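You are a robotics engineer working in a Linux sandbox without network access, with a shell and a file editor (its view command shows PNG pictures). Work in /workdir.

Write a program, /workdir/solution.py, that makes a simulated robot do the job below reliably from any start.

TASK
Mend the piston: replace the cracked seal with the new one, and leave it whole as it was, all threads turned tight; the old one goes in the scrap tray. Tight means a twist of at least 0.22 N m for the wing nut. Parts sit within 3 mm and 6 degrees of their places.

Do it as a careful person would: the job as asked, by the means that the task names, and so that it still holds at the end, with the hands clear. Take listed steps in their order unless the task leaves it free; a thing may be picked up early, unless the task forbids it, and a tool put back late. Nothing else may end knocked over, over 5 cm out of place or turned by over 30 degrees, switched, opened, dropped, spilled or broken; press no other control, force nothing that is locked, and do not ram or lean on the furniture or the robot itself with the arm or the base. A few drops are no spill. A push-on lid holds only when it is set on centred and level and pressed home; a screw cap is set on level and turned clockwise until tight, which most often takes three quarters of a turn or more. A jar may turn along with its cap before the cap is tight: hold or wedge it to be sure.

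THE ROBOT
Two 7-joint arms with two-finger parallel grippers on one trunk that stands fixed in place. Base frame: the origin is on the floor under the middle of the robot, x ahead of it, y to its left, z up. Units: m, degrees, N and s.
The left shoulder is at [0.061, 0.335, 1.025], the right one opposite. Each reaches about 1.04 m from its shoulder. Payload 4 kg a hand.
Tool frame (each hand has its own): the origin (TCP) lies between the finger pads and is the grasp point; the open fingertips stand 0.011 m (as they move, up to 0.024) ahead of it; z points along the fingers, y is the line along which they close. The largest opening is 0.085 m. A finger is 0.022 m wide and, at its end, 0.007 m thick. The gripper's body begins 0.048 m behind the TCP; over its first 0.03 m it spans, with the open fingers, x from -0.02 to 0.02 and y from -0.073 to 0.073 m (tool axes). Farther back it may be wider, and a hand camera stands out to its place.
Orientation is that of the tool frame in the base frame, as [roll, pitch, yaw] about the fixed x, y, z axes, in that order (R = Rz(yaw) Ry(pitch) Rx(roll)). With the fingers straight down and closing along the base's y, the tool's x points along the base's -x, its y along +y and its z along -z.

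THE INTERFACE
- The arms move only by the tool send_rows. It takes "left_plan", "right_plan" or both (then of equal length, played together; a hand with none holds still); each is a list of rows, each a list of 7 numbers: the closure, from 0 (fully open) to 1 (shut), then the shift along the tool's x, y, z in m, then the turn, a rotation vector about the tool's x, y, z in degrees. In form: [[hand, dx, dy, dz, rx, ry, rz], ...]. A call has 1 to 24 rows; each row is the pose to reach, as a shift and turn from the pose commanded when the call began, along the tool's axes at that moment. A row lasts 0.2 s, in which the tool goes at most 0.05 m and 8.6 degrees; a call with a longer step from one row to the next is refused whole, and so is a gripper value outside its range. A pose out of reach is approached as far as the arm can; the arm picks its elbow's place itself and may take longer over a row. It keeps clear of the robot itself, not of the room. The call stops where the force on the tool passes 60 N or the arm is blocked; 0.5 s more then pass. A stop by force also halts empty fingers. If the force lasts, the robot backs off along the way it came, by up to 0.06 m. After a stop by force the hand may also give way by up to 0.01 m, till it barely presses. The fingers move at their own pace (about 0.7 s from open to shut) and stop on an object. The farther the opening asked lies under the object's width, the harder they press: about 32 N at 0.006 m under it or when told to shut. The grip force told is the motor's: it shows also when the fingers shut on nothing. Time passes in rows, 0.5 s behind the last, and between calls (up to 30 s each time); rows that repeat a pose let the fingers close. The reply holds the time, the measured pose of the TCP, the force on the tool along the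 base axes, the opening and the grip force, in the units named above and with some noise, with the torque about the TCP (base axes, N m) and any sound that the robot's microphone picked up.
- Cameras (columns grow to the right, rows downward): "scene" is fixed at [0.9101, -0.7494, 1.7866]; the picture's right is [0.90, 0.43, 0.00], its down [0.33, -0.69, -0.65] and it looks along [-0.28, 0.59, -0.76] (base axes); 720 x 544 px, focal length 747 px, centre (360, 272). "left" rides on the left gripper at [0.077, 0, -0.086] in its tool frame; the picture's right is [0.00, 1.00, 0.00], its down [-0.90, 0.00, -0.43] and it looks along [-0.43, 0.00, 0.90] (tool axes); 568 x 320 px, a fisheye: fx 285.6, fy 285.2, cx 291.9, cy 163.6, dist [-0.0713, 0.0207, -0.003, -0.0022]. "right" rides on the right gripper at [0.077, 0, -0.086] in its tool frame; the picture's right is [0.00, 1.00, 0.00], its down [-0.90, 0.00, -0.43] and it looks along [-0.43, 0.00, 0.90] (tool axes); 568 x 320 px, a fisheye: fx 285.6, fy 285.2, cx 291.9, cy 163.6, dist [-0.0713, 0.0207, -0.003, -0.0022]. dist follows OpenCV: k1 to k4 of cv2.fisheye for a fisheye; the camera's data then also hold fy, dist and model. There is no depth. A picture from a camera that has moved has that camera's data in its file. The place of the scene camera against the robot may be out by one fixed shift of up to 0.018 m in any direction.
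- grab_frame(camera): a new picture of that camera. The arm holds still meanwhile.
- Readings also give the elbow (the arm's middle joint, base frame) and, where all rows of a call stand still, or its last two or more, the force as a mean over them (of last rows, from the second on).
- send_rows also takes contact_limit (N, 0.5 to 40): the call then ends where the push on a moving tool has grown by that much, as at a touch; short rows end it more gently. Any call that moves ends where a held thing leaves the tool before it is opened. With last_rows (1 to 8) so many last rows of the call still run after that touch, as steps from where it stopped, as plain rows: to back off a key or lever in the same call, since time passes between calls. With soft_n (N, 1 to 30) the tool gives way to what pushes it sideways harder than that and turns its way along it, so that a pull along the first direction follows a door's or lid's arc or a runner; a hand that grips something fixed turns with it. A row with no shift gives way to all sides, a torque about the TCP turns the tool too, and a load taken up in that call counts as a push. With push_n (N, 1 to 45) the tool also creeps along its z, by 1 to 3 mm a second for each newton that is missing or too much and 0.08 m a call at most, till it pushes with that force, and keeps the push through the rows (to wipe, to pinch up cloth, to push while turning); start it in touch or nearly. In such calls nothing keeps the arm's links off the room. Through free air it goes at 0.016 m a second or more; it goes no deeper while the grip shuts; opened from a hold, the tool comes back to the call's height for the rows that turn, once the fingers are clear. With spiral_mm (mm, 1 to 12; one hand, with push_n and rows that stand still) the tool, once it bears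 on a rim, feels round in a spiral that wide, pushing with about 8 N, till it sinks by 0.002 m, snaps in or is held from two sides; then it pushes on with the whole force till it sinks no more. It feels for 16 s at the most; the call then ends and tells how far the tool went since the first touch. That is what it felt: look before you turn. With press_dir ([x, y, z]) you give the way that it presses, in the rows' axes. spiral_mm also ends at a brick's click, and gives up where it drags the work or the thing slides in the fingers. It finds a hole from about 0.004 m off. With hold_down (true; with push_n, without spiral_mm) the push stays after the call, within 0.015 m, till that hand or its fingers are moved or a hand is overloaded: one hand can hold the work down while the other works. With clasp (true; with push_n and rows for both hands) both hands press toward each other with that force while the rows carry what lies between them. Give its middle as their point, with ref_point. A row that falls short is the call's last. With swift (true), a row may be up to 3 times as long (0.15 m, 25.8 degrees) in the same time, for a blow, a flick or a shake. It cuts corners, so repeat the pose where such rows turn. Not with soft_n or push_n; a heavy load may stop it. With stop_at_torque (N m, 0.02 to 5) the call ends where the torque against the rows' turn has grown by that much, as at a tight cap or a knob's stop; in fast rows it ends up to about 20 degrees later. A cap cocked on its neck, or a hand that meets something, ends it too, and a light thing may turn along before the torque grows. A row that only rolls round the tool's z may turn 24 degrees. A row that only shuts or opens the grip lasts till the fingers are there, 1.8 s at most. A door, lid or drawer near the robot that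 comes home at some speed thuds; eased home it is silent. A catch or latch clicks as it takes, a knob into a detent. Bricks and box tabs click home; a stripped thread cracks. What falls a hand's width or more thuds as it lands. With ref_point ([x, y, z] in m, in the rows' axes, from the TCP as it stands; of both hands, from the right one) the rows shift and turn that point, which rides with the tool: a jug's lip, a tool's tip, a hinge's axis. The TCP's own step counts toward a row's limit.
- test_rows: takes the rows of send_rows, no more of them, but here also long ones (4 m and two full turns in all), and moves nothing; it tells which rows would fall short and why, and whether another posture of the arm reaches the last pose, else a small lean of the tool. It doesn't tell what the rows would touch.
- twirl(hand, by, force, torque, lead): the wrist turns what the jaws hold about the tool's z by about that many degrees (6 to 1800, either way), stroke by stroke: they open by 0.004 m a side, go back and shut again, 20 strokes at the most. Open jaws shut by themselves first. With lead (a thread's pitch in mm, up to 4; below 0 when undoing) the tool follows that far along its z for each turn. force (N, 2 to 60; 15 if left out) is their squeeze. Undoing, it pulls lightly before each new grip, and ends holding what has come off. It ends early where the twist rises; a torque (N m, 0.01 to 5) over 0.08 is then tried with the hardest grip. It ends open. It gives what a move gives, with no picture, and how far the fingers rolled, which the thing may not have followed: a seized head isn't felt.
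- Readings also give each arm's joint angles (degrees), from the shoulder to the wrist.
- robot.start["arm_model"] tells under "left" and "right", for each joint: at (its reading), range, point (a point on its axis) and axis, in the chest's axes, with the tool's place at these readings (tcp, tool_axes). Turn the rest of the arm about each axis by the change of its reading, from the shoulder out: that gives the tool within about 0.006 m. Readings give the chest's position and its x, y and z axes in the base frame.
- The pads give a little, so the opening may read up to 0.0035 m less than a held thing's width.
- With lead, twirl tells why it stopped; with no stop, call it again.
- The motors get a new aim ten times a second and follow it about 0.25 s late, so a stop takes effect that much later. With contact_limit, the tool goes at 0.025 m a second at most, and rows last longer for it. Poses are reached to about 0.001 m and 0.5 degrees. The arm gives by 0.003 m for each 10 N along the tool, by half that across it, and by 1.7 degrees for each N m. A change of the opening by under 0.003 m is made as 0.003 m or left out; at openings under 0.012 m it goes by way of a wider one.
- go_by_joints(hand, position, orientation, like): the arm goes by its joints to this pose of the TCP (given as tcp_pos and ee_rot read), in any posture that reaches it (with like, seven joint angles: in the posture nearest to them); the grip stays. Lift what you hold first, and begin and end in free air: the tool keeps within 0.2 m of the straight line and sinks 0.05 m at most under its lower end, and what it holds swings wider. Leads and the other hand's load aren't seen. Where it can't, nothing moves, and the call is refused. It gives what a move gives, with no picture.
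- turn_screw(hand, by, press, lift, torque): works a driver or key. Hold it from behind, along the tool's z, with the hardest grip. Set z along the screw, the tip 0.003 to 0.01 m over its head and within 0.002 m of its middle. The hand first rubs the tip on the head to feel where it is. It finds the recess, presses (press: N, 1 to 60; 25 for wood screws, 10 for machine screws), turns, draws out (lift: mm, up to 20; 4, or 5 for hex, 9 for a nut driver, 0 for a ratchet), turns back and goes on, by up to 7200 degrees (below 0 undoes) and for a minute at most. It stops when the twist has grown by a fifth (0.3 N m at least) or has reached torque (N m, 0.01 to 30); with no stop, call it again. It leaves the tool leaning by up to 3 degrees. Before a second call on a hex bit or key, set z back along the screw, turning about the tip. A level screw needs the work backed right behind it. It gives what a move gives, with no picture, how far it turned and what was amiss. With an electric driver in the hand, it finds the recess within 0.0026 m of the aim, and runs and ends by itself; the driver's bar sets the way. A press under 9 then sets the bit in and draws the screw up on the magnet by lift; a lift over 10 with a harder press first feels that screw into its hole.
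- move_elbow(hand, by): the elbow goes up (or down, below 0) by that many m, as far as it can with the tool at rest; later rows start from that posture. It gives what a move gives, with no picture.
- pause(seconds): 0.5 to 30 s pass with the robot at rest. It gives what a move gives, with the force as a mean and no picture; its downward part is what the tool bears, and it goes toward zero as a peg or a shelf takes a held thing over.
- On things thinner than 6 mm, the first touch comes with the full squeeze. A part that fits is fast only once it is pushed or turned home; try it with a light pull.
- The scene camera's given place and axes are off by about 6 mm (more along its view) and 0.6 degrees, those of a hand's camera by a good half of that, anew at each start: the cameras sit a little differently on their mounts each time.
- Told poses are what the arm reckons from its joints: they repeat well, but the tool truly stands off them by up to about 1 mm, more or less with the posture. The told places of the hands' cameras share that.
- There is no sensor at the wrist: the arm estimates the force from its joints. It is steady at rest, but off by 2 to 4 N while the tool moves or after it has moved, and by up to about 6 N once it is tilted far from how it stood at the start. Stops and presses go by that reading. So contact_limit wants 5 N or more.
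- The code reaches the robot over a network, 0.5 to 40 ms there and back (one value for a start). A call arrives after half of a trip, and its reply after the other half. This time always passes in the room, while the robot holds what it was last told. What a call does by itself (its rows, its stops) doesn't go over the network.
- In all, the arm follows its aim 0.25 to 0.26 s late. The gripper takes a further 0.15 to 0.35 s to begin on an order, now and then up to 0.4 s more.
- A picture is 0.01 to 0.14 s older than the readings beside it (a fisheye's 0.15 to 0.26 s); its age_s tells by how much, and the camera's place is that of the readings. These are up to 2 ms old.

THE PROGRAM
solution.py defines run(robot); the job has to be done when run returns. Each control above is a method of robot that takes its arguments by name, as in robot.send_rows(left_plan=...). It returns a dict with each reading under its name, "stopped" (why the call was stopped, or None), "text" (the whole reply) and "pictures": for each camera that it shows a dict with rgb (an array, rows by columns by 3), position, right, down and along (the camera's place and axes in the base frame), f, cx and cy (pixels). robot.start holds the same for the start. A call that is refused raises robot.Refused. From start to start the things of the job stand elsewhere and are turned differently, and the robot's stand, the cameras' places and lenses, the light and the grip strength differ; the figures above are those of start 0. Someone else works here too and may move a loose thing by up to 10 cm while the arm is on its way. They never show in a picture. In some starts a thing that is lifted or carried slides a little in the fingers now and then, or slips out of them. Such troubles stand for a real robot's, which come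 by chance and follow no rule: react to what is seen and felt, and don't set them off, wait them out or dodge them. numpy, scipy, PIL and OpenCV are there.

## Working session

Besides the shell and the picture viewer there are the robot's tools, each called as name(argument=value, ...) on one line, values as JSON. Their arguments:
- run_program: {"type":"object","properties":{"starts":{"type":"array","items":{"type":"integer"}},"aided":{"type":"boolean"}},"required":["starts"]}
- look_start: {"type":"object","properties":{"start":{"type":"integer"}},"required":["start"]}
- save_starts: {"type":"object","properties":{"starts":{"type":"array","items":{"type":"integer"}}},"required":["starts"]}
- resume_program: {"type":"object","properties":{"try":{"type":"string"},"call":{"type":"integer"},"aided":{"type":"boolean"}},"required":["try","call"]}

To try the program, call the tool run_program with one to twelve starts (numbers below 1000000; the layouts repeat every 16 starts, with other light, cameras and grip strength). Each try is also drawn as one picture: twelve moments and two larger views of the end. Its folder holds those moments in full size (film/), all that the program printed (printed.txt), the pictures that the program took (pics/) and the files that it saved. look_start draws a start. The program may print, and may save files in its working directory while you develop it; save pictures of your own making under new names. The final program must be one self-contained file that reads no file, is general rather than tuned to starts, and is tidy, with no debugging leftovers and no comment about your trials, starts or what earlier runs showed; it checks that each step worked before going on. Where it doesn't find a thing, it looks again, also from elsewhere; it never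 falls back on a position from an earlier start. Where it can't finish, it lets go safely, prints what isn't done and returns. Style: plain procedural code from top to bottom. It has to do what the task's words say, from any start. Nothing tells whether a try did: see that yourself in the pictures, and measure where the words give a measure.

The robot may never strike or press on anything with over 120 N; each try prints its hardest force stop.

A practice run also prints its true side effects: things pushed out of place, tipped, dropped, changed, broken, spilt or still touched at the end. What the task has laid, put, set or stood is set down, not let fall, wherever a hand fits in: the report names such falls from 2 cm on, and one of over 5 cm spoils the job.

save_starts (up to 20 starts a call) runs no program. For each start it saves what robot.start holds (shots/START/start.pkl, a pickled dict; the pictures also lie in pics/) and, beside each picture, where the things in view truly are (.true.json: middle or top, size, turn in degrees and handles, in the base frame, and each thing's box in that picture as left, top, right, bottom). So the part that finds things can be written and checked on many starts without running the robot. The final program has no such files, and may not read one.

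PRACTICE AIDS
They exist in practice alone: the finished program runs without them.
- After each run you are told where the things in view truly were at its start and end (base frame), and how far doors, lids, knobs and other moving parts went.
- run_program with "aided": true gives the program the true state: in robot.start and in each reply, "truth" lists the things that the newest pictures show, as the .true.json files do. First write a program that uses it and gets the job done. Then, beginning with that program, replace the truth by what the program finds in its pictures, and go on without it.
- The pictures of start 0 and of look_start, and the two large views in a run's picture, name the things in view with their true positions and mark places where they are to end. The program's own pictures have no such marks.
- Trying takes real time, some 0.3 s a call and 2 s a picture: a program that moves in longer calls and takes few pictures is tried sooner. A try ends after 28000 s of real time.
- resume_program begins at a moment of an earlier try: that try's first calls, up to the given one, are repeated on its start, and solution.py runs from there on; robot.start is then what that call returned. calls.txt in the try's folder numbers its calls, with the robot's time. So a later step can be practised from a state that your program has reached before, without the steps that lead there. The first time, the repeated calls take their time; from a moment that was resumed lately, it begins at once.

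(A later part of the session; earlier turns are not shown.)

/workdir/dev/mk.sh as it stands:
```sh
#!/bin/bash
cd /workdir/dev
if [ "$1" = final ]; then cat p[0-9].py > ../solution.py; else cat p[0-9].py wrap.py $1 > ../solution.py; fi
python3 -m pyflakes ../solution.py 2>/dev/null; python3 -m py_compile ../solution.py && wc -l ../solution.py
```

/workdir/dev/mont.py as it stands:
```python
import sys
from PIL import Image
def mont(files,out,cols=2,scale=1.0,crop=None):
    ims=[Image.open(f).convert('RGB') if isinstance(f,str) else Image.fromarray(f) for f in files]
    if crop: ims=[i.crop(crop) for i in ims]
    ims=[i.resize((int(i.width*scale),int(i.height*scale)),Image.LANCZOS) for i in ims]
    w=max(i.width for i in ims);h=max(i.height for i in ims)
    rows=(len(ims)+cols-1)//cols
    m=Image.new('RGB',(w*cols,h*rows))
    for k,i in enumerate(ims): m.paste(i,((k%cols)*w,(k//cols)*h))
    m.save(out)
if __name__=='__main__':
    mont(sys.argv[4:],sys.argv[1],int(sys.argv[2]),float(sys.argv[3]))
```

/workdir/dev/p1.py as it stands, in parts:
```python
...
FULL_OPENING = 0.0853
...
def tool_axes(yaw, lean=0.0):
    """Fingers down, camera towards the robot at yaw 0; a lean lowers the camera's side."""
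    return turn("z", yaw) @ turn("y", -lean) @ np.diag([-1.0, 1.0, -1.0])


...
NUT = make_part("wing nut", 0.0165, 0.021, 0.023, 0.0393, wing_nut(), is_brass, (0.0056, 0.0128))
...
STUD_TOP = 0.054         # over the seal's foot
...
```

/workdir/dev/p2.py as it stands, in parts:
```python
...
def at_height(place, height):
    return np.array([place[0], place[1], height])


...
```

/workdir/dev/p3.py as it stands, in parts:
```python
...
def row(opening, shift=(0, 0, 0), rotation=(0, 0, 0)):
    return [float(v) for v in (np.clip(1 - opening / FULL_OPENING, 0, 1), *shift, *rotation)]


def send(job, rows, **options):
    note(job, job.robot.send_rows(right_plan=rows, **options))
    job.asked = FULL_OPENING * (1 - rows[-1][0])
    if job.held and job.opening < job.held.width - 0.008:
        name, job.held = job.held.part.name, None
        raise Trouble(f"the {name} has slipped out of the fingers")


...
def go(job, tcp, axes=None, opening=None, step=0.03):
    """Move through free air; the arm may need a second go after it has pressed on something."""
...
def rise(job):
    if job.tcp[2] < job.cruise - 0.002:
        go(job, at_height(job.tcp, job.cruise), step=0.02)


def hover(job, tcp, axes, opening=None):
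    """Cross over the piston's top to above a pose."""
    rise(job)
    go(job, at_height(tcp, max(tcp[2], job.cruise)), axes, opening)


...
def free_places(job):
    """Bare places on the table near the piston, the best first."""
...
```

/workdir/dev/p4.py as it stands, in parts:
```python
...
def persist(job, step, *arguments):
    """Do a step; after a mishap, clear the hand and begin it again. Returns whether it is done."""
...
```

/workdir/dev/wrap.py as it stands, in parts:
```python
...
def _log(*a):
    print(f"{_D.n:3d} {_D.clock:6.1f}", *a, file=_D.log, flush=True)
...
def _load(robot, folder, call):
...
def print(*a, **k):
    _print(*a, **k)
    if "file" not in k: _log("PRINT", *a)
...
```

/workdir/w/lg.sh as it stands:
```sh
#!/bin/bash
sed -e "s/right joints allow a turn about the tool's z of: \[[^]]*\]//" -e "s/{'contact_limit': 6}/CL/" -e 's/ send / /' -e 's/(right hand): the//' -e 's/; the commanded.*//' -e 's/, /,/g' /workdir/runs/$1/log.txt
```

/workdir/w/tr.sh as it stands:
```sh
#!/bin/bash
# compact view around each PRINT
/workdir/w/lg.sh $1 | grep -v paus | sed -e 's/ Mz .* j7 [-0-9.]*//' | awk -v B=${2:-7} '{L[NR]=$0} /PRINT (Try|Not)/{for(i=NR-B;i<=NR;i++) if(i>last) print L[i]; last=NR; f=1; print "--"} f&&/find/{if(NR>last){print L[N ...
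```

```bash
cd /workdir/dev; cat p4.py; cat wrap.py
```

```text
# ---------------------------------------------------------------- looking around

def sweep(job, x, height, lean):
    views = []
    for y in (-0.28, -0.21, -0.14, -0.07, 0.0):
        go(job, np.array([x, y, height]), tool_axes(0, lean), FULL_OPENING)
        views.append(look(job))
    return views


def search(job, views, part):
    """Look for a part standing anywhere on the table, away from the others."""
    places = grid(at_height(job.piston, job.table), (0.36, 0.36, 0), 0.0025)
    for points in outlines(job, part):
        places = places[distance(places, points.mean(0)) > 0.03]
    return find_standing(views, part, places)


def survey(job):
    """Park the left arm, calibrate the camera and find the things of the job."""
    job.robot.go_by_joints(hand="left", position=[0.36, 0.42, 1.1], orientation=[180, 0, -150],
                           like=[-28, 1, -11, 96, 0, 83, 165])
    go_home(job)
    sweeps = [sweep(job, *station) for station in STATIONS]
    job.first_views = sum(sweeps, [])
    job.mount, score = calibrate_camera(job.first_views)
    for view in job.first_views:
        mount_camera(view, job.mount)
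    for views in sweeps:
        job.piston = find_piston(views) if score > 0.4 else None
        if job.piston is None:
            continue
        job.table, job.cruise = job.piston[2] - STACK_HEIGHT, job.piston[2] + 0.11
        job.home_yaw = bearing(job.piston) - 25
        job.marks = surface_points(views, job.table)
        job.board = board_points(job.marks[distance(job.marks, job.piston) > 0.06], job.table)
        job.tray = find_tray(views, at_height(job.piston, job.table), 0.45)
        job.poses[NEW_SEAL.name] = search(job, views, NEW_SEAL)
        if job.tray and job.poses[NEW_SEAL.name]:
            return
    raise Trouble("the piston, the scrap tray and the new seal were not all found")


def set_table_height(job, height):
    """All heights hang on the table's."""
    change = (height - job.table) * UP
    job.table, job.piston = height, job.piston + change
    job.tray = Pose(job.tray.place + change, job.tray.axes)
    job.poses = {name: pose and Pose(pose.place + change, pose.axes) for name, pose in job.poses.items()}


def measure_piston(job):
    """Look at the built-up piston from three sides. Returns how high the nut is over its seat."""
    views = []
    for yaw in (0, -90, -180):
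        go(job, job.piston + 0.1 * UP, tool_axes(job.home_yaw + yaw), FULL_OPENING)
        views.append(look(job))
    piston = fit_piston(views, grid(job.piston, (0.008,) * 3, 0.001))
    if piston is None:
        raise Trouble("the piston was not seen from close by")
    set_table_height(job, piston[2] - STACK_HEIGHT)
    job.piston = piston
    turns = [turn("z", yaw) for yaw in range(0, 180, 4)]
    job.block_axes = best_pose(views, BLOCK_SHAPE, piston[None], turns)[1]
    places = grid(piston + (NUT.seat + THREAD / 2) * UP, (0.001, 0.001, THREAD / 2 + 0.001), 0.001)
    job.poses[NUT.name] = find_part(views, NUT, places, turns, (0.001, 0.001, 0.002, 0, 0, 5))
    if job.poses[NUT.name] is None:
        raise Trouble("the wing nut was not seen on the piston")
    return job.poses[NUT.name].place[2] - piston[2] - NUT.seat


def seat_of(job, part):
    """Where a part comes to rest on the stud; the nut stays on top of the thread."""
    return job.piston + (part.seat + THREAD * (part is NUT)) * UP


def examine(job, part, spot, spans=(0.008,)):
    """Look at a spot from three sides, and note the pose of the part if it lies there."""
    inward = heading(job.piston - spot) if distance(spot, job.piston) > 0.012 else job.home_yaw - 90
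    leans = [turn("z", bearing(spot)) @ turn("y", -lean) @ turn("z", -bearing(spot)) for lean in (0, 20, 40)]
    views = []
    for side in (-75, 0, 75):
        turns = [lean @ tool_axes(inward + side + yaw) for lean in leans for yaw in (0, -25, 25)]
        pose = easiest(job, part, spot, [(spot - gap * axes[:, 2], axes)
                                         for gap in (0.08, 0.12, 0.16, 0.2) for axes in turns], 0.06)
        if pose:
            approach(job, *pose, 0.074)
            views.append(look(job))
    job.poses[part.name] = None
    for span in spans if views else ():
        job.poses[part.name] = job.poses[part.name] or find_fallen(views, part, spot, span)
    return job.poses[part.name]


def look_for(job, part):
    """Sweep the table again, and examine what is new on it and then the top of the piston."""
    go_home(job)
    views = sum((sweep(job, *station) for station in STATIONS), [])
    middle = at_height(job.piston, job.table)
    job.tray = find_tray(views, middle, 0.45) or job.tray
    for view in views:
        for points in outlines(job, part):
            blank_out(view, (points[:, None] + corners(*[(-0.005, 0.005)] * 3)).reshape(-1, 3))
    for spot in new_spots(views, job.first_views, grid(middle + 0.025 * UP, (0.36, 0.36, 0.02), 0.005),
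                          part.radius):
        if examine(job, part, spot):
            return
    if examine(job, part, seat_of(job, part) + part.height / 2 * UP, (0.004, 0.024)):
        return
    pose = search(job, views, part)
    if not (pose and examine(job, part, pose.place + part.height / 2 * UP)):
        raise Trouble(f"the {part.name} was not found")


def is_upright(pose):
    return pose.axes[2, 2] > 0.999


def confirm(job, part, span):
    """Whether the part stands within span of where it was noted; its pose is noted anew."""
    place = job.poses[part.name].place
    pose = job.poses[part.name] = (find_standing([look(job)], part, grid(place, (span, span, 0), 0.001))
                                   or examine(job, part, place + part.height / 2 * UP))
    return pose and is_upright(pose) and np.linalg.norm(pose.place - place) < span + 0.002


# ---------------------------------------------------------------- taking and putting

def note_hold(job, part):
    """The part has gone from its noted pose into the fingers."""
    place, axes, _ = job.poses.pop(part.name)
    job.held = SimpleNamespace(part=part, width=job.opening, axes=job.axes.T @ axes,
                               place=(place - job.tcp) @ job.axes * (1, 0, 1))


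def foot(job):
    return job.tcp + job.axes @ job.held.place


def take(job, part, tcp, axes, width):
    """Come down on a part that is this wide between the pads, grip it and lift it."""
    approach(job, tcp + 0.055 * UP, axes, width + 0.014)
    if not lower(job, tcp, axes) or job.tcp[2] < tcp[2] + 0.003:
        send(job, [row(0)])
    if abs(job.opening - width) > 0.004:
        job.poses[part.name] = None
        raise Trouble(f"the fingers did not get hold of the {part.name}")
    note_hold(job, part)
    go(job, job.tcp + 0.012 * UP, step=0.004)
    rise(job)


def let_go(job):
    width, job.held = job.held.width, None
    send(job, [row(width + 0.012)])
    go(job, job.tcp + 0.055 * UP, step=0.02)


def lay_down(job, turns):
    """Lower the held part onto bare table with one of these tool axes, and let it settle."""
    part, width = job.held.part, job.held.width
    points = job.held.place + part.shape[:, 0] @ job.held.axes.T
    middle = job.held.place + part.height / 2 * job.held.axes[:, 2]
    points = np.concatenate([points, corners((-0.011, 0.011), (0,), (fingertip(width),))])
    for place in free_places(job):
        choices = [(at_height(place - axes @ middle, job.table - (points @ axes[2]).min()), axes) for axes in turns]
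        pose = easiest(job, part, place, choices, width)
        if pose:
            tcp, axes = pose
            approach(job, tcp + 0.03 * UP, axes)
            lower(job, tcp - 0.012 * UP, axes)
            return let_go(job)
    raise Trouble("there is no room on the table")


def set_right(job, part):
    """Move a part that lies over or is hemmed in onto bare table.

    A hand that slants over its top swings it upright on the way. Where there is no room
    for that, the part is laid down as it is, but turned so that there will be.
    """
    place, axes, _ = job.poses[part.name]
    points = place + part.shape[:, 0] @ axes.T
    middle = place + part.height / 2 * axes[:, 2]
    under = at_height(middle, max(points[:, 2].min(), middle[2] - 0.012, job.table))
    tilt = tilt_of(axes[:, 2])
    way = heading(axes[:, 2] if 7 < tilt < 173 else axes[:, 1])
    slant = np.clip(tilt - 42, 0, 58)
    ways = (way, way + 180) if part is not NUT and tilt > 80 else (way,)
    for yaws, leans in ((ways, [-slant]), ((way, way + 180), LEANS), ((way + 90, way - 90), LEANS)):
        width = np.ptp(points @ tool_axes(yaws[0])[:, 1])
        pose = easiest(job, part, under, [grip_pose(under, tool_axes(yaw, lean), width)
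                                          for yaw in yaws for lean in leans], width)
        if pose:
            break
    else:
        raise Trouble(f"the hand can't get at the {part.name}")
    take(job, part, *pose, width)
    if yaws is ways:
        turns = [tool_axes(yaw, min(tilt - slant, 42)) for yaw in range(0, 360, 15)]
    else:
        turns = [turn("z", job.home_yaw - 90 - way + yaw) @ job.axes for yaw in range(-30, 31, 15)]
    lay_down(job, turns)


def pick_up(job, part):
    """Find the part if need be, set it right if need be, and take it upright."""
    for _ in range(6):
        if not job.poses.get(part.name):
            look_for(job, part)
        pose = is_upright(job.poses[part.name]) and plan_grip(job, part)
        if not pose:
            set_right(job, part)
            continue
        approach(job, pose[0] + 0.055 * UP, pose[1], part.width + 0.014)
        pose = confirm(job, part, 0.012) and plan_grip(job, part)
        if pose:
            return take(job, part, *pose, part.width)
    raise Trouble(f"the {part.name} could not be taken upright")


def check_grip(job):
    """See how the part lies in the fingers now: it may have slid down, or even tipped."""
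    held, view = job.held, look(job)
    frame = np.stack([np.cross(job.axes[:, 1], UP), job.axes[:, 1], UP], 1)
    yaws = range(-24, 25, 6) if held.part is NUT else [0]
    best = None
    for free in (0, 1):
        places = foot(job) - 0.002 * UP + grid(np.zeros(3), (0.006 * free, 0, 0.007), 0.0007) @ frame.T
        turns = [job.axes @ turn("y", tilt) @ held.axes @ turn("z", yaw)
                 for tilt in range(-24 * free, 24 * free + 1, 4) for yaw in yaws]
        slack = (0.002 * free, 0.001, 0.002, 0, 2 * free, 4 * (held.part is NUT))
        pose = find_part([view], held.part, places, turns, slack, frame)
        if pose and (best is None or pose.score > 1.25 * best.score):
            best = pose
    if best:
        held.place, held.axes = (best.place - job.tcp) @ job.axes * (1, 0, 1), job.axes.T @ best.axes
    return view


def release(job, place, span):
    """Let the part go where it stands, and see that it stays there."""
    part = job.held.part
    job.poses[part.name] = Pose(place, turn("z", heading(job.axes @ job.held.axes[:, 0])))
    let_go(job)
    if not confirm(job, part, span):
        raise Trouble(f"the {part.name} did not stay where it was put")


def set_down(job, place):
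    """Stand the held part at this place; the touch also tells the table's height."""
    tcp, axes = carrying_pose(job, place, job.axes)
    go(job, tcp + 0.03 * UP, axes, step=0.02)
    if not lower(job, tcp - 0.012 * UP, axes) or foot(job)[2] > place[2] + 0.01:
        job.marks = np.concatenate([job.marks, [place]])
        raise Trouble(f"there is no level ground for the {job.held.part.name} here")
    over_table = place[2] - job.table
    misfit = min(foot(job)[2], job.tcp[2] - fingertip(job.opening)) - place[2]
    if abs(misfit) < 0.003 and job.axes[2, 2] < -0.999:
        job.touches.append(job.table + misfit)
        set_table_height(job, np.median(job.touches))
    release(job, at_height(place, job.table + over_table), 0.012)


def set_aside(job):
    for place in free_places(job):
        pose = plan_release(job, place)
        if pose:
            hover(job, *pose)
            check_grip(job)
            return set_down(job, place)
    raise Trouble("there is no room on the table")


def scrap(job):
    """Stand the held part in the middle of the tray, wherever that is now."""
    for _ in range(4):
        planned = job.tray.place
        pose = plan_release(job, planned + TRAY_FLOOR * UP)
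        if pose is None:
            raise Trouble("the hand can't get at the scrap tray")
        hover(job, *pose)
        view = check_grip(job)
        blank_out(view, foot(job) + np.concatenate([circle(0.033, z, 12) for z in (0, 0.02)]))
        tray = find_tray([view], planned, 0.14)
        if tray is None:
            break
        job.tray = tray
        if distance(tray.place, planned) < 0.015:
            return set_down(job, tray.place + TRAY_FLOOR * UP)
    raise Trouble("the scrap tray is no longer where it was")


def put_on_stud(job):
    """Lower the held part over the stud till it sits on the one below, or the nut on the thread.

    The nut is set on so turned that its wings will stand as before once it is tight.
    """
    part = job.held.part
    seat = seat_of(job, part)
    yaw = job.wings + ODD_TURN - heading(job.axes @ job.held.axes[:, 0])
    pose = part is NUT and plan_release(job, seat, (yaw, yaw + 180)) or plan_release(job, seat)
    if pose is None:
        raise Trouble(f"the hand can't bring the {part.name} to the piston")
    hover(job, *pose)
    for _ in range(3):
        check_grip(job)
        tcp, axes = carrying_pose(job, seat, job.axes)
        go(job, tcp + (job.piston[2] + STUD_TOP + 0.008 - seat[2]) * UP, axes, step=0.01)
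        lower(job, tcp - 0.012 * UP, axes)
        if foot(job)[2] > seat[2] + 0.0025:
            check_grip(job)
        if foot(job)[2] > seat[2] + 0.0025:
            send(job, [row(job.asked)] * 3, push_n=8, spiral_mm=4, press_dir=list(job.axes.T @ -UP))
            lower(job, at_height(job.tcp, tcp[2] - 0.012))
        if foot(job)[2] < seat[2] + 0.0025:
            return release(job, seat, 0.003)
        rise(job)
    raise Trouble(f"the {part.name} does not go onto the stud")


def carry(job, part, put):
    if not job.held:
        pick_up(job, part)
    put(job)


# ---------------------------------------------------------------- the wing nut

def roll_rows(opening, degrees, sink=0.0):
    """Rows that turn the hand clockwise about the stud."""
    count = 1 + int(abs(degrees) / 23)
    return [row(opening, (0, 0, sink * k / count), (0, 0, degrees * k / count)) for k in range(1, count + 1)]


def grip_nut(job, height):
    """Take the nut across its hub, with its foot at this height over its seat. Returns the yaw."""
    yaw = job.home_yaw - (job.home_yaw - heading(job.poses[NUT.name].axes[:, 0])) % 180
    tcp, axes = grip_pose(job.piston + (NUT.seat + height + 0.002) * UP, tool_axes(yaw), NUT.width)
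    approach(job, tcp + 0.03 * UP, axes, 0.054)
    if lower(job, tcp, axes):
        raise Trouble("the fingers met something beside the wing nut")
    send(job, [row(0)])
    return yaw


def regrip_nut(job, degrees):
    """Let the nut go, swing the hand back and take the nut again."""
    back = roll_rows(0.054, degrees)
    send(job, [row(0.054)] + back + back[-1:] + [row(0, rotation=(0, 0, degrees))])
    if job.stopped or abs(job.opening - NUT.width) > 0.005:
        raise Trouble("the fingers lost the wing nut")


def unscrew_nut(job):
    """Turn the nut off in half turns, and lift it once the piston stays behind."""
    height = np.clip(measure_piston(job), 0, THREAD)
    if job.wings is None:
        job.wings = heading(job.poses[NUT.name].axes[:, 0])
        job.poses.update({part.name: Pose(seat_of(job, part)) for part in (OLD_SEAL, PLATE, SLEEVE)})
    degrees = job.home_yaw - grip_nut(job, height)
    for _ in range(24):
        send(job, roll_rows(0, -degrees, -PITCH * degrees / 360 * (height < THREAD)))
        height += PITCH * degrees / 360
        if height > THREAD + 0.0004:
            send(job, [row(0, (0, 0, -0.002 * k)) for k in range(1, 5)])
            piston = fit_piston([look(job)], grid(job.piston + 0.003 * UP, (0.001, 0.001, 0.007), 0.001))
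            if piston is not None and piston[2] < job.piston[2] + 0.003:
                job.poses[NUT.name] = Pose(seat_of(job, NUT) + 0.008 * UP, turn("z", job.home_yaw))
                job.screwed = False
                return note_hold(job, NUT)
            send(job, [row(0, (0, 0, 0.002 * k)) for k in range(1, 5)])
        degrees = 180
        regrip_nut(job, degrees)
    raise Trouble("the wing nut does not come off")


def tighten(job, zero):
    """Turn on in small steps till the nut is tight and its wings stand as before.

    zero is what the twist reads on a loose nut. Returns False if the nut is still loose.
    """
    twists = [0.0]
    for step in range(24):
        send(job, roll_rows(0, 4) * 4)
        twists.append(job.twist - zero)
        twist = np.mean(twists[-2:])
        to_go = (yaw_of(job.tcp, job.axes) + WING_LAG - job.wings + 90) % 180 - 90
        if twist > FIRM or twist > TIGHT and to_go < 2:
            return True
        if step > 5 and np.mean(twists[-4:]) < 0.1:
            break
    return twist > TIGHT


def screw_nut(job):
    """Run the nut down in half turns and tighten it."""
    yaw = grip_nut(job, THREAD)
    job.screwed = True
    end, sunk, idle = job.home_yaw - 180, 0.0, [job.twist]
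    for _ in range(22):
        sink = min(PITCH * (yaw - end) / 360, THREAD - sunk)
        send(job, roll_rows(0, yaw - end, sink), stop_at_torque=0.3)
        sunk += sink
        if not job.stopped:
            idle.append(job.twist)
        elif tighten(job, np.median(idle[-6:])):
            return clear_hand(job)
        yaw = yaw_of(job.tcp, job.axes)
        if yaw < end + 20:
            regrip_nut(job, -180)
            yaw += 180
    raise Trouble("the wing nut does not take the thread")


def fasten_nut(job):
    """Put the nut on and screw it tight; after a failed go it is first taken off again."""
    if job.screwed:
        unscrew_nut(job)
    carry(job, NUT, put_on_stud)
    screw_nut(job)
    if abs(measure_piston(job)) > 0.002:
        raise Trouble("the wing nut is tight but not on its seat")


# ---------------------------------------------------------------- the job

def check_scrap(job):
    """See that the cracked seal still lies in the tray, and put it back if not."""
    pose = job.poses.get(OLD_SEAL.name)
    if pose:
        approach(job, at_height(pose.place, job.cruise), tool_axes(job.home_yaw), FULL_OPENING)
    if not (pose and confirm(job, OLD_SEAL, 0.012)):
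        look_for(job, OLD_SEAL)
    if distance(job.poses[OLD_SEAL.name].place, job.tray.place) > 0.03:
        carry(job, OLD_SEAL, scrap)


def clear_hand(job):
    """Put down what the hand holds, or open it where it is, and rise clear of the work."""
    if job.held:
        lay_down(job, [turn("z", yaw) @ job.axes for yaw in range(0, 360, 15)])
    elif job.asked == 0 and job.opening > 0.003:
        send(job, [row(job.opening + 0.012)])
    rise(job)


def persist(job, step, *arguments):
    """Do a step; after a mishap, clear the hand and begin it again. Returns whether it is done."""
    for attempt in range(6):
        try:
            if attempt:
                clear_hand(job)
            step(job, *arguments)
            return True
        except (Trouble, job.robot.Refused) as trouble:
            print(f"Mishap: {trouble}.")
    return False


STEPS = (
    ("find the things", survey),
    ("unscrew the wing nut", unscrew_nut),
    ("set the wing nut aside", carry, NUT, set_aside),
    ("set the spacer sleeve aside", carry, SLEEVE, set_aside),
    ("set the backing plate aside", carry, PLATE, set_aside),
    ("put the cracked seal in the scrap tray", carry, OLD_SEAL, scrap),
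    ("put the new seal on", carry, NEW_SEAL, put_on_stud),
    ("put the backing plate on", carry, PLATE, put_on_stud),
    ("put the spacer sleeve on", carry, SLEEVE, put_on_stud),
    ("screw the wing nut tight", fasten_nut),
    ("see that the cracked seal is still in the tray", check_scrap))


def run(robot):
    job = SimpleNamespace(robot=robot, mount=np.zeros(6), asked=FULL_OPENING, cruise=0.0, held=None,
                          poses={}, touches=[], wings=None, screwed=True)
    note(job, robot.start)
    for k, (_, *step) in enumerate(STEPS):
        if not persist(job, *step):
            print("Not done:", "; ".join(name for name, *_ in STEPS[k:]) + ".")
            break
    else:
        print("The piston has its new seal, and the cracked one lies in the scrap tray.")
    if not persist(job, clear_hand) and job.held:
        lower(job, at_height(job.tcp, job.table))
        let_go(job)
    persist(job, go_home)


# ======== DEV WRAPPER (not part of the final program) ========
import pickle as _pk, time as _tm, traceback as _tb
_D = SimpleNamespace(n=0, t0=_tm.time(), last=None, truth={}, pics=0, log=open("log.txt", "w"), clock=0)
def _log(*a):
    print(f"{_D.n:3d} {_D.clock:6.1f}", *a, file=_D.log, flush=True)
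def _mm(v): return np.round(np.asarray(v) * 1000, 1).tolist()
class _Robot:
    def __init__(s, r): s.r = r; s.start = r.start; s.Refused = r.Refused; _D.last = r.start
    def __getattr__(s, name):
        f = getattr(s.r, name)
        def call(**kw):
            _D.n += 1
            if _D.n > 1200 or _tm.time() - _D.t0 > 3600: raise SystemError("cap")
            r = f(**kw)
            for t in r.get("truth") or []: _D.truth[t["name"]] = t
            if name == "grab_frame":
                q = dict(r); q["arm"] = {k: v for k, v in _D.last.items() if k not in ("pictures", "truth")}
                q["mount"] = _D.job.mount if hasattr(_D, "job") else np.zeros(6)
                _pk.dump(q, open(f"v{_D.n:03d}.pkl", "wb"))
            elif "right_tcp_pos" in r:
                _D.last = r; _D.clock = r["clock"]
                if True:
                    ex = [l for l in r["text"].split("\n") if not l.startswith(("left", "right_", "chest", "clock", "right joints"))]
                    _log(name[:4], {k: v for k, v in kw.items() if k not in ("right_plan", "position", "orientation", "like")} or "", _mm(r["right_tcp_pos"]), r["right_ee_rot"], "w", r["right_width"], "F", r["right_contact_force"], "Mz", r["right_moment"][2], "j567", r["right_joint angles"][4:], *[e[:110] for e in ex])
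            return r
        return call
def _true(name):
    t = _D.truth.get(name)
    return (np.array([*t["centre"][:2], t["foot_top_z"][0]]), t["yaw"], t["tilt"]) if t else (np.full(3, np.nan), 0, 0)
def _spy(name, after=None):
    f = globals()[name]
    def g(*a, **k):
        if a and hasattr(a[0], "robot"): _D.job = a[0]
        if not after: _log(">>", name, *[x.name for x in a if hasattr(x, "name")])
        t = _tm.process_time(); r = f(*a, **k)
        if after: after(r, _tm.process_time() - t, *a)
        return r
    globals()[name] = g
def _after_part(r, dt, views, part, *a):
    tr = _true(part.name)
    if r is None: return _log("   find", part.name, "NONE", "true", _mm(tr[0]), tr[1:], f"{dt:.1f}s")
    _log("   find", part.name, _mm(r[0]), "err", _mm(r[0] + part.height / 2 * r[1][:, 2] - np.array(_D.truth[part.name]["centre"] if part.name in _D.truth else [np.nan] * 3)), "tilt", round(tilt_of(r[1][:, 2])), "yaw", round(np.degrees(np.arctan2(r[1][1, 0], r[1][0, 0]))), "true", tr[1:], "score", round(r.score, 2), f"{dt:.1f}s")
_spy("find_part", _after_part)
_spy("fit_piston", lambda r, dt, *a: _log("   piston", None if r is None else (_mm(r), _mm(r - _true("backing plate")[0] + 0.018 * UP))))
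_spy("find_tray", lambda r, dt, *a: _log("   tray", None if r is None else (_mm(r[0]), _mm(r[0] - _true("scrap tray")[0])), f"{dt:.1f}s"))
_spy("set_table_height", lambda r, dt, job, h: _log("   table", _mm(h)))
_spy("calibrate_camera", lambda r, dt, *a: _log("   mount", _mm(r[0]), round(r[1], 2)))
_spy("find_fallen", _after_part)
_spy("new_spots", lambda r, dt, *a: _log("   spots", _mm(r)))
_spy("measure_piston", lambda r, dt, job: _log("   nut height", _mm(r)))
for _n in "survey unscrew_nut pick_up set_aside scrap put_on_stud screw_nut tighten look_for set_down set_right lay_down examine check_scrap".split(): _spy(_n)
def _dump(job, tag):
    d = {k: v for k, v in vars(job).items() if k not in ("robot", "first_views", "held")}
    d["poses"] = {k: p and tuple(p) for k, p in job.poses.items()}; d["tray"] = tuple(job.tray)
    d["held"] = job.held and dict(vars(job.held), part=job.held.part.name)
    _pk.dump(d, open(f"job{_D.n:03d}_{tag}.pkl", "wb"))
_persist = persist
def persist(job, step, *a):
    if hasattr(job, "tray"): _dump(job, "_".join([step.__name__] + [getattr(x, "name", None) or x.__name__ for x in a]).replace(" ", ""))
    return _persist(job, step, *a)
def _load(robot, folder, call):
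    import glob
    d = _pk.load(open(glob.glob(f"/workdir/runs/{folder}/job{call:03d}_*.pkl")[0], "rb"))
    job = SimpleNamespace(**d); job.robot = robot; _D.job = job
    job.poses = {k: p and Pose(*p) for k, p in job.poses.items()}; job.tray = Pose(*job.tray)
    if job.held: job.held = SimpleNamespace(**dict(job.held, part=[p for p in PARTS if p.name == job.held["part"]][0]))
    job.first_views = []
    for f in sorted(glob.glob(f"/workdir/runs/{folder}/v*.pkl"))[:10]:
        r = _pk.load(open(f, "rb")); a = r["arm"]
        job.first_views.append(make_view(r["pictures"]["right"], np.array(a["right_tcp_pos"]), Rotation.from_euler("xyz", a["right_ee_rot"], degrees=True).as_matrix(), a["right_width"], job.mount))
    note(job, robot.start)
    return job
_print = print
def print(*a, **k):
    _print(*a, **k)
    if "file" not in k: _log("PRINT", *a)
_run = run
def run(robot):
    try: globals().get('_test', _run)(_Robot(robot))
    except Exception: _print(_tb.format_exc()[-1500:]); _log(_tb.format_exc())
    _print("calls", _D.n, "clock", _D.clock, "real", round(_tm.time() - _D.t0))
```

```bash
cd /workdir; sed -i 's/PRINT (Try|Not)/PRINT (Mishap|Not)/' w/tr.sh; for s in 37 41 42 44; do echo "=== $s"; ls runs/017_start$s | grep -c pkl; w/lg.sh 017_start$s | grep -E "PRINT|find|spots|>> (look_for|set_right|lay_down|examine)|nut height" | cut -c1-170 | awk '/PRINT|spots|look_for|set_right|lay_down|examine|NONE|height/{print; p=1; next} p{print; p=0}'; done; ls runs/017_start37 | grep job
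```

```text
=== 37
67
 41   50.6    nut height 0.0
 82  192.6    find wing nut [632.7,-180.2,881.4] err [-0.3,0.8,0.9] tilt 0 yaw -28 true (-28.0,0) score 0.37 0.0s
173  323.6 PRINT Mishap: the fingers did not get hold of the backing plate.
174  325.9 >> look_for backing plate
205  356.9    spots [[512.3,-134.5,725.9]]
205  356.9 >> examine backing plate
220  380.6    find backing plate [521.7,-137.8,720.7] err [-0.3,1.2,0.3] tilt 0 yaw 141 true (-47.0,0) score 0.6 11.0s
325  620.1    nut height 0.2
331  629.5    find cracked seal [536.0,16.0,725.6] err [-1.0,1.0,1.6] tilt 0 yaw 0 true (-28.0,0) score 0.65 0.1s
331  629.5 PRINT The piston has its new seal,and the cracked one lies in the scrap tray.
=== 41
67
 41   48.4    nut height 0.0
 82  190.1    find wing nut [642.5,-190.1,880.7] err [0.5,-0.1,0.2] tilt 0 yaw -18 true (-17.0,0) score 0.41 0.0s
211  364.7 PRINT Mishap: the wing nut has slipped out of the fingers.
212  365.4 >> look_for wing nut
243  390.8    spots [[642.2,-190.2,735.0]]
243  390.8 >> examine wing nut
258  415.5    find wing nut [643.7,-191.9,720.7] err [-0.3,0.1,0.2] tilt 0 yaw -20 true (-19.0,0) score 0.47 10.4s
333  610.1    nut height -0.6
339  619.3    find cracked seal [538.0,15.4,724.5] err [0.0,0.4,0.5] tilt 0 yaw 0 true (-25.0,0) score 0.65 0.1s
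339  619.3 PRINT The piston has its new seal,and the cracked one lies in the scrap tray.
=== 42
53
 41   46.6    nut height -0.2
 82  183.3    find wing nut [598.0,-145.2,881.3] err [1.1,-0.2,-0.2] tilt 0 yaw -24 true (-24.0,0) score 0.38 0.0s
276  519.0    nut height -0.3
282  528.1    find cracked seal [505.2,48.6,726.9] err [0.2,0.6,2.9] tilt 0 yaw 0 true (-27.0,0) score 0.64 0.1s
282  528.1 PRINT The piston has its new seal,and the cracked one lies in the scrap tray.
=== 44
67
 41   46.4    nut height 0.1
 82  181.1    find wing nut [598.2,-145.7,883.2] err [-0.8,-0.7,2.7] tilt 0 yaw -24 true (-24.0,2) score 0.4 0.0s
211  357.1 PRINT Mishap: the wing nut has slipped out of the fingers.
212  358.4 >> look_for wing nut
243  383.9    spots [[602.6,-145.3,726.8]]
243  383.9 >> examine wing nut
258  408.3    find wing nut [599.0,-146.4,722.3] err [1.0,-0.4,1.8] tilt 0 yaw -23 true (-23.0,0) score 0.46 8.0s
327  588.3    nut height 0.3
333  597.4    find cracked seal [506.2,48.3,724.6] err [1.2,0.3,0.6] tilt 0 yaw 0 true (-29.0,0) score 0.6 0.0s
333  597.4 PRINT The piston has its new seal,and the cracked one lies in the scrap tray.
job032_unscrew_nut.pkl
job078_carry_wingnut_set_aside.pkl
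job088_carry_spacersleeve_set_aside.pkl
job107_carry_backingplate_set_aside.pkl
job126_carry_crackedseal_scrap.pkl
job145_carry_newseal_put_on_stud.pkl
job165_carry_backingplate_put_on_stud.pkl
job237_carry_spacersleeve_put_on_stud.pkl
job256_fasten_nut.pkl
job325_check_scrap.pkl
job331_clear_hand.pkl
job331_go_home.pkl
```

```bash
cd /workdir; for s in 37 41 42 44; do echo "=== $s"; w/lg.sh 017_start$s | awk '/>> tighten/{p=1} /nut height/{p=0} p' | cut -c1-150 | tail -22; done; cat w/h.py
```

```text
=== 37
304  592.6 >> tighten
305  593.9  [712.7,-110.1,870.4] [-179.8,-0.3,147.5] w 0.0151 F [-0.2,-0.9,0.4] Mz 0.33 j567 [29.8,87.0,120.0]
306  595.2  [712.6,-110.1,870.4] [-179.8,-0.3,143.6] w 0.0151 F [-1.2,-1.5,0.8] Mz 0.32 j567 [29.2,86.9,116.2]
307  596.5  [712.5,-110.0,870.3] [-179.8,-0.2,139.6] w 0.0157 F [-1.7,-0.8,0.6] Mz 0.35 j567 [28.7,86.8,112.3]
308  597.8  [712.5,-109.9,870.3] [-179.8,-0.2,135.7] w 0.0157 F [-1.8,-0.2,0.3] Mz 0.37 j567 [28.2,86.6,108.5]
309  599.2  [712.4,-109.9,870.3] [-179.8,-0.2,131.9] w 0.0157 F [-0.8,1.2,0.4] Mz 0.38 j567 [27.7,86.5,104.9]
310  600.5  [712.4,-109.9,870.3] [-179.9,-0.3,127.8] w 0.0157 F [-0.8,1.0,0.8] Mz 0.45 j567 [27.1,86.4,100.9]
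311  601.8  [712.5,-110.1,870.3] [-179.9,-0.4,124.2] w 0.0157 F [-1.2,3.2,0.6] Mz 0.38 j567 [26.5,86.3,97.5]
312  603.1  [712.6,-110.1,870.3] [-179.8,-0.2,120.0] w 0.016 F [-0.9,1.3,0.5] Mz 0.5 j567 [26.0,86.3,93.5]
313  604.5  [712.5,-110.0,870.3] [-179.8,-0.3,116.0] w 0.016 F [-1.3,0.4,0.2] Mz 0.56 j567 [25.5,86.1,89.6]
314  605.8  [712.4,-109.9,870.3] [-179.9,-0.2,112.3] w 0.0165 F [0.3,0.2,0.9] Mz 0.67 j567 [25.0,85.9,86.0]
315  607.8  [712.2,-109.5,870.2] [-179.9,-0.2,111.3] w 0.0283 F [-0.6,-0.7,0.8] Mz 0.01 j567 [24.8,85.8,85.0]
316  609.0  [712.5,-109.7,911.2] [-179.9,-0.2,111.3] w 0.0283 F [-1.6,-0.1,-1.5] Mz -0.02 j567 [24.4,92.3,86.5]
317  611.1  [712.4,-108.9,902.8] [-179.9,0.1,174.0] w 0.0851 F [-1.4,-0.4,1.3] Mz 0.11 j567 [30.3,91.4,147.2]
318  612.1 paus {'seconds': 0.5} [712.4,-108.9,902.8] [-179.8,0.1,173.8] w 0.0851 F [-1.4,-0.3,1.2] Mz 0.11 j567 [30.3,91.4,147.0]
320  615.1  [712.0,-109.7,902.2] [-179.8,0.0,84.1] w 0.0851 F [-2.1,0.1,-1.0] Mz 0.14 j567 [19.4,90.4,60.2]
321  616.1 paus {'seconds': 0.5} [712.2,-109.9,902.4] [-179.8,0.0,84.2] w 0.0851 F [-2.1,0.1,-1.0] Mz 0.13 j567 [19.4,90.3,60.3]
323  619.0  [712.4,-108.5,903.4] [-179.8,0.1,-6.0] w 0.0851 F [-1.3,-0.8,0.2] Mz 0.02 j567 [10.9,89.6,-27.7]
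324  620.1 paus {'seconds': 0.5} [712.7,-109.0,903.2] [-179.9,0.1,-5.9] w 0.0851 F [-1.0,-0.6,0.3] Mz 0.0 j567 [10.9,89.6,-27.5]
325  620.1    piston ([712.0,-109.1,801.3],[-0.0,0.9,-0.7])
325  620.1    table 719.3
325  620.1    find wing nut [712.0,-109.8,840.8] err [0.0,0.2,0.3] tilt 0 yaw 139 true (-41.0,0) score 0.34 0.6s
=== 41
312  579.8  [712.1,-110.1,869.4] [179.9,0.1,-32.6] w 0.0157 F [-0.1,0.5,0.5] Mz 0.18 j567 [-38.0,88.1,-39.1]
313  581.1  [712.1,-110.1,869.4] [179.9,0.1,-36.6] w 0.0157 F [0.2,-0.4,0.5] Mz 0.24 j567 [-38.3,88.2,-43.0]
314  582.4  [712.1,-110.1,869.4] [-180.0,0.1,-40.4] w 0.0157 F [0.3,0.2,0.0] Mz 0.23 j567 [-38.6,88.1,-46.7]
315  583.7  [712.1,-110.1,869.4] [-180.0,0.1,-44.4] w 0.0157 F [0.2,-1.9,-0.9] Mz 0.31 j567 [-38.9,88.1,-50.6]
316  585.0  [712.1,-110.1,869.4] [180.0,0.0,-48.4] w 0.0157 F [0.4,-0.8,-0.5] Mz 0.38 j567 [-39.2,88.2,-54.5]
317  586.3  [712.1,-110.1,869.4] [180.0,0.0,-52.3] w 0.0157 F [-0.1,0.0,0.0] Mz 0.5 j567 [-39.6,88.2,-58.3]
318  587.6  [712.1,-110.1,869.4] [180.0,0.0,-56.4] w 0.0157 F [-1.0,-1.1,0.3] Mz 0.55 j567 [-39.9,88.3,-62.4]
319  589.0  [712.1,-110.1,869.4] [-180.0,0.0,-60.2] w 0.0157 F [-0.2,-0.5,0.5] Mz 0.57 j567 [-40.2,88.4,-66.0]
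320  590.2  [712.1,-110.1,869.4] [179.9,0.0,-64.2] w 0.016 F [1.0,-0.1,0.0] Mz 0.54 j567 [-40.5,88.5,-69.9]
321  591.6  [712.1,-110.1,869.3] [179.9,0.0,-67.8] w 0.016 F [0.2,-1.3,0.2] Mz 0.68 j567 [-40.8,88.6,-73.5]
322  592.7  [712.1,-110.1,869.4] [179.9,0.0,-68.8] w 0.0275 F [1.0,-1.1,0.1] Mz 0.03 j567 [-40.9,88.6,-74.5]
323  593.8  [711.8,-110.3,910.1] [179.9,0.0,-68.8] w 0.0275 F [-0.3,-0.6,0.4] Mz -0.07 j567 [-40.2,94.4,-76.7]
324  598.5  [712.9,-110.7,905.3] [180.0,0.1,95.5] w 0.0851 F [1.3,-2.9,0.5] Mz -0.06 j567 [-24.2,91.2,83.8]
325  601.0  [711.9,-109.8,901.6] [179.7,-0.1,174.1] w 0.0851 F [1.3,0.0,1.6] Mz -0.04 j567 [-17.8,89.5,160.8]
326  602.0 paus {'seconds': 0.5} [712.0,-110.0,901.9] [179.7,-0.1,173.9] w 0.0851 F [1.5,0.1,1.2] Mz -0.06 j567 [-17.7,89.6,160.6]
328  605.0  [712.2,-109.7,901.9] [-179.9,-0.1,84.2] w 0.0851 F [-2.0,-1.6,-0.3] Mz -0.05 j567 [-28.1,91.1,73.6]
329  606.0 paus {'seconds': 0.5} [712.2,-110.2,901.7] [-179.9,-0.1,84.2] w 0.0848 F [-2.0,-1.8,-0.3] Mz -0.03 j567 [-28.1,91.1,73.7]
331  609.1  [712.2,-109.6,901.8] [179.8,0.0,-5.9] w 0.0851 F [0.0,-0.4,-0.2] Mz 0.01 j567 [-37.1,92.7,-14.4]
332  610.1 paus {'seconds': 0.5} [712.2,-109.6,902.0] [179.8,0.0,-5.9] w 0.0851 F [-0.1,-0.2,-0.2] Mz -0.02 j567 [-37.1,92.7,-14.3]
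333  610.1    piston ([712.2,-109.7,802.3],[0.2,0.3,0.3])
333  610.1    table 720.3
333  610.1    find wing nut [712.0,-110.2,841.0] err [-0.0,-0.2,0.5] tilt 0 yaw 138 true (-42.0,0) score 0.35 0.6s
=== 42
255  492.2  [677.5,-74.8,870.7] [179.9,0.2,151.1] w 0.0151 F [0.8,0.7,0.2] Mz 0.14 j567 [38.4,83.2,113.4]
256  493.5  [677.4,-74.8,870.7] [179.9,0.1,147.1] w 0.0151 F [0.6,0.1,-0.8] Mz 0.26 j567 [37.7,83.1,109.7]
257  494.8  [677.5,-74.8,870.7] [179.9,0.1,143.2] w 0.0151 F [1.0,-0.3,-0.3] Mz 0.3 j567 [37.1,82.9,106.0]
258  496.1  [677.5,-74.8,870.6] [179.9,0.1,139.4] w 0.0151 F [1.3,0.1,-0.9] Mz 0.28 j567 [36.5,82.8,102.4]
259  497.4  [677.5,-74.8,870.6] [179.9,0.1,135.2] w 0.0151 F [1.3,0.2,-2.7] Mz 0.35 j567 [35.9,82.7,98.5]
260  498.7  [677.5,-74.8,870.6] [179.9,0.1,131.5] w 0.0151 F [0.7,-0.6,-1.4] Mz 0.26 j567 [35.3,82.6,94.9]
261  500.1  [677.5,-74.8,870.6] [179.9,0.0,127.6] w 0.0157 F [1.3,-0.5,-0.4] Mz 0.26 j567 [34.6,82.4,91.3]
262  501.4  [677.5,-74.8,870.6] [179.9,0.0,123.6] w 0.0157 F [0.4,0.2,-0.9] Mz 0.38 j567 [34.0,82.3,87.6]
263  502.6  [677.5,-74.8,870.6] [179.9,0.0,119.4] w 0.0157 F [-0.2,0.0,-0.9] Mz 0.39 j567 [33.3,82.1,83.6]
264  503.9  [677.4,-74.7,870.6] [179.9,0.0,115.8] w 0.0157 F [0.2,1.5,-0.1] Mz 0.47 j567 [32.7,81.9,80.2]
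265  505.3  [677.4,-74.7,870.6] [179.9,0.0,111.9] w 0.0159 F [0.7,1.4,-0.9] Mz 0.58 j567 [32.1,81.8,76.4]
266  506.4  [677.4,-74.8,870.6] [179.9,0.0,110.8] w 0.0275 F [-0.3,0.8,-1.3] Mz 0.09 j567 [31.9,81.7,75.5]
267  507.6  [676.9,-74.6,911.5] [179.8,0.0,110.9] w 0.0275 F [-0.1,0.2,-1.1] Mz 0.06 j567 [31.1,87.3,77.0]
268  509.9  [677.3,-74.0,901.7] [-179.8,0.3,177.9] w 0.0847 F [0.2,1.8,0.7] Mz -0.07 j567 [40.5,88.0,140.6]
269  510.9 paus {'seconds': 0.5} [677.5,-74.4,901.6] [-179.8,0.3,177.6] w 0.0847 F [0.1,1.6,1.0] Mz -0.08 j567 [40.4,88.0,140.4]
271  513.9  [678.0,-74.9,902.8] [-179.9,-0.2,88.0] w 0.0847 F [-0.5,2.3,-1.7] Mz -0.03 j567 [29.0,86.1,54.9]
272  514.9 paus {'seconds': 0.5} [678.0,-75.3,902.7] [-179.9,-0.2,88.0] w 0.0847 F [-1.0,1.8,-1.7] Mz 0.01 j567 [29.0,86.0,54.9]
274  518.0  [677.2,-74.4,902.5] [-179.9,0.2,-2.3] w 0.0847 F [-1.2,0.4,-0.7] Mz -0.04 j567 [16.5,84.3,-31.0]
275  519.0 paus {'seconds': 0.5} [677.2,-74.6,902.5] [-179.9,0.2,-2.2] w 0.0847 F [-1.0,0.5,-0.7] Mz -0.05 j567 [16.5,84.3,-30.9]
276  519.0    piston ([677.1,-74.0,802.3],[1.1,1.0,0.3])
276  519.0    table 720.3
276  519.0    find wing nut [677.3,-74.7,841.3] err [0.3,0.3,0.8] tilt 0 yaw 137 true (138.0,0) score 0.34 0.6s
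=== 44
307  562.9 >> tighten
308  564.2  [677.2,-75.5,871.7] [180.0,-0.2,140.1] w 0.0152 F [1.8,-0.3,-0.4] Mz 0.27 j567 [24.8,81.0,107.7]
309  565.5  [677.2,-75.5,871.6] [180.0,-0.2,136.2] w 0.0152 F [2.3,-0.1,0.6] Mz 0.23 j567 [24.2,80.8,104.1]
310  566.8  [677.1,-75.5,871.6] [180.0,-0.2,132.2] w 0.0152 F [1.7,-0.4,-0.7] Mz 0.16 j567 [23.5,80.7,100.3]
311  568.1  [677.1,-75.4,871.6] [-179.9,-0.1,128.2] w 0.0156 F [1.1,0.2,-0.5] Mz 0.28 j567 [24.7,80.9,95.8]
312  569.4  [677.1,-75.4,871.6] [-179.9,-0.2,124.2] w 0.0156 F [2.2,0.8,-0.2] Mz 0.26 j567 [24.1,80.8,92.0]
313  570.7  [677.1,-75.4,871.6] [-179.9,-0.2,120.5] w 0.0156 F [2.1,-0.3,-0.6] Mz 0.32 j567 [23.5,80.7,88.6]
314  572.0  [677.1,-75.4,871.6] [-179.9,-0.2,116.7] w 0.0156 F [0.9,0.0,0.0] Mz 0.26 j567 [22.8,80.6,85.0]
315  573.3  [677.0,-75.4,871.6] [-179.9,-0.2,112.7] w 0.016 F [0.5,0.4,1.3] Mz 0.38 j567 [22.2,80.5,81.3]
316  574.6  [677.0,-75.4,871.6] [180.0,-0.2,108.7] w 0.016 F [1.2,-0.1,1.7] Mz 0.49 j567 [21.5,80.2,77.4]
317  575.9  [676.9,-75.4,871.6] [-180.0,-0.2,107.7] w 0.0281 F [0.4,0.5,1.6] Mz -0.17 j567 [21.4,80.2,76.5]
318  577.0  [677.7,-75.3,911.0] [-180.0,-0.2,107.7] w 0.0281 F [-0.3,0.1,1.0] Mz -0.05 j567 [20.9,86.0,77.6]
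319  579.5  [677.2,-75.5,905.0] [-179.9,0.0,177.8] w 0.0851 F [0.2,0.0,0.1] Mz -0.13 j567 [30.0,86.5,144.2]
320  580.5 paus {'seconds': 0.5} [677.1,-75.4,904.9] [-179.9,-0.1,177.7] w 0.0851 F [0.3,0.1,0.0] Mz -0.13 j567 [30.0,86.5,144.1]
322  583.4  [677.6,-75.3,903.4] [180.0,0.1,87.7] w 0.0851 F [0.3,-1.1,0.9] Mz 0.01 j567 [16.8,84.3,58.9]
323  584.4 paus {'seconds': 0.5} [677.8,-75.5,903.7] [179.9,0.1,87.9] w 0.0851 F [0.3,-1.1,1.0] Mz 0.01 j567 [16.9,84.3,59.1]
325  587.3  [677.8,-75.3,903.4] [-179.7,0.1,-2.3] w 0.0851 F [-1.3,-1.1,-0.2] Mz -0.1 j567 [4.8,83.3,-26.4]
326  588.3 paus {'seconds': 0.5} [677.7,-74.9,903.5] [-179.7,0.1,-2.2] w 0.0851 F [-1.3,-1.2,-0.4] Mz -0.14 j567 [4.8,83.4,-26.4]
327  588.3    piston ([676.5,-75.6,802.6],[0.5,-0.6,0.6])
327  588.3    table 720.6
327  588.3    find wing nut [677.2,-75.5,842.1] err [0.2,-0.5,1.6] tilt 0 yaw 135 true (-45.0,0) score 0.35 0.6s
import sys; sys.path.insert(0,'/workdir/dev')
import pickle, numpy as np, json, time, types, glob, os, cv2
M=types.ModuleType('M'); exec(''.join(open(f).read() for f in sorted(glob.glob('/workdir/dev/p[0-9].py'))),M.__dict__)
from ld import *
from mont import mont
load=loader(M)
np.set_printoptions(precision=3,suppress=True,linewidth=200)
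DS=['013_start21','013_start30','013_start24','013_start25']+[f'012_start{s}' for s in (17,18,19,20,23,27)]
def survey(d):
    f=f'/workdir/w/mount_{d}.pkl'
    if not os.path.exists(f):
        pickle.dump(M.calibrate_camera([load(f'/workdir/runs/{d}/s{k}.pkl') for k in range(5)])[0],open(f,'wb'))
    m=pickle.load(open(f,'rb'))
    V=[load(f'/workdir/runs/{d}/s{k}.pkl',m) for k in range(5)]
    T={}
    for v in V: T.update(v.truth)
    return V,T,m
def lv(f):
    r=pickle.load(open(f,'rb')); return load(f,r['mount'])
def runviews(d): return sorted(glob.glob(f'/workdir/runs/{d}/v*.pkl'))
def survey2(d):
    fs=runviews(d); m=pickle.load(open(fs[5],'rb'))['mount'] if len(fs)>5 else M.calibrate_camera([load(f) for f in fs[:5]])[0]
    V=[load(f,m) for f in fs[:5]]; T={}
    for v in V: T.update(v.truth)
    return V,T,m
```

```bash
cd /workdir; sed -n '76,80p' runs/017_start37/calls.txt | cut -c1-200; ls runs/017_start42 | grep job; cat > dev/t1.py <<'EOF'

def _drop(job, lean, height, yaw=0, off=None):
    """Dev: let the held part fall."""
    part = job.held.part
    place = free_places(job)[0] if off is None else job.piston + np.array([*off, 0])
    axes = tool_axes(job.home_yaw + yaw, lean)
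    z = (job.table if off is None else job.piston[2] + STUD_TOP) + height
    tcp = at_height(place, z) - axes @ job.held.place
    hover(job, tcp, axes); go(job, tcp, axes)
    job.held = None
    send(job, [row(FULL_OPENING)] * 4)
    rise(job)
    job.poses[part.name] = None
    _log("DROPPED", part.name)

def _test(robot):
    job = _load(robot, "017_start42", 78)
    _drop(job, -50, 0.04)
    print(persist(job, carry, NUT, set_aside))
EOF
dev/mk.sh t1.py
```

```text
76 188.2 s send_rows
77 189.2 s pause
78 189.2 s grab_frame
79 190.2 s send_rows
80 191.6 s send_rows
job032_unscrew_nut.pkl
job078_carry_wingnut_set_aside.pkl
job088_carry_spacersleeve_set_aside.pkl
job107_carry_backingplate_set_aside.pkl
job126_carry_crackedseal_scrap.pkl
job145_carry_newseal_put_on_stud.pkl
job164_carry_backingplate_put_on_stud.pkl
job183_carry_spacersleeve_put_on_stud.pkl
job202_fasten_nut.pkl
job276_check_scrap.pkl
job282_clear_hand.pkl
job282_go_home.pkl
1292 ../solution.py
```

resume_program(try="017_start42", call=78, aided=true)

```text
start 42: the program ran to its end; ended at 183 s after 3 calls; force stops 0; side effects: pp nut is still touched; picture: runs/018_start42/film.png
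truly, at the start (base frame, m): new seal middle [0.741, -0.189, 0.729], turned -144.0 degrees; backing plate middle [0.677, -0.075, 0.825], turned -43.0 degrees; spacer sleeve middle [0.677, -0.075, 0.835], turned -43.0 degrees; wing nut middle [0.677, -0.075, 0.852], turned -43.0 degrees; cracked seal middle [0.677, -0.075, 0.811], turned -43.0 degrees; scrap top [0.503, 0.047, 0.724], turned -43.0 degrees; scrap tray middle [0.503, 0.047, 0.731], turned -43.0 degrees; piston body middle [0.677, -0.075, 0.791], turned -43.0 degrees
truly, at the end (base frame, m): new seal middle [0.741, -0.189, 0.729], turned -144.0 degrees; backing plate middle [0.677, -0.074, 0.825], turned -42.0 degrees; spacer sleeve middle [0.677, -0.074, 0.835], turned -42.0 degrees; wing nut middle [0.657, -0.094, 0.894], turned -25.0 degrees; cracked seal middle [0.677, -0.074, 0.811], turned -42.0 degrees; scrap top [0.503, 0.047, 0.724], turned -43.0 degrees; piston body middle [0.677, -0.075, 0.791], turned -42.0 degrees; piston leaflet middle [0.846, 0.091, 0.853], turned -40.0 degrees; scrap tray middle [0.503, 0.047, 0.731], turned -43.0 degrees
Traceback (most recent call last):
  File "solution.py", line 1271, in run
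    try: globals().get('_test', _run)(_Robot(robot))
         ~~~~~~~~~~~~~~~~~~~~~~~~~~~~^^^^^^^^^^^^^^^
  File "solution.py", line 1291, in _test
    _drop(job, -50, 0.04)
    ~~~~~^^^^^^^^^^^^^^^^
  File "solution.py", line 1282, in _drop
    hover(job, tcp, axes); go(job, tcp, axes)
    ~~~~~^^^^^^^^^^^^^^^^
  File "solution.py", line 585, in hover
    go(job, at_height(tcp, max(tcp[2], job.cruise)), axes, opening)
    ~~^^^^^^^^^^^^^^^^^^^^^^^^^^^^^^^^^^^^^^^^^^^^^^^^^^^^^^^^^^^^^
  File "solution.py", line 574, in go
    raise Trouble(f"the hand did not get to its place ({job.stopped or 'out of reach'})")
<run_path>.Trouble: the hand did not get to its place (out of reach)

calls 3 clock 182.8 real 315
```

```bash
cd /workdir; sed -i 's/_drop(job, -50, 0.04)/_drop(job, -60, 0.03, -160)/' dev/t1.py; dev/mk.sh t1.py
```

```text
1292 ../solution.py
```

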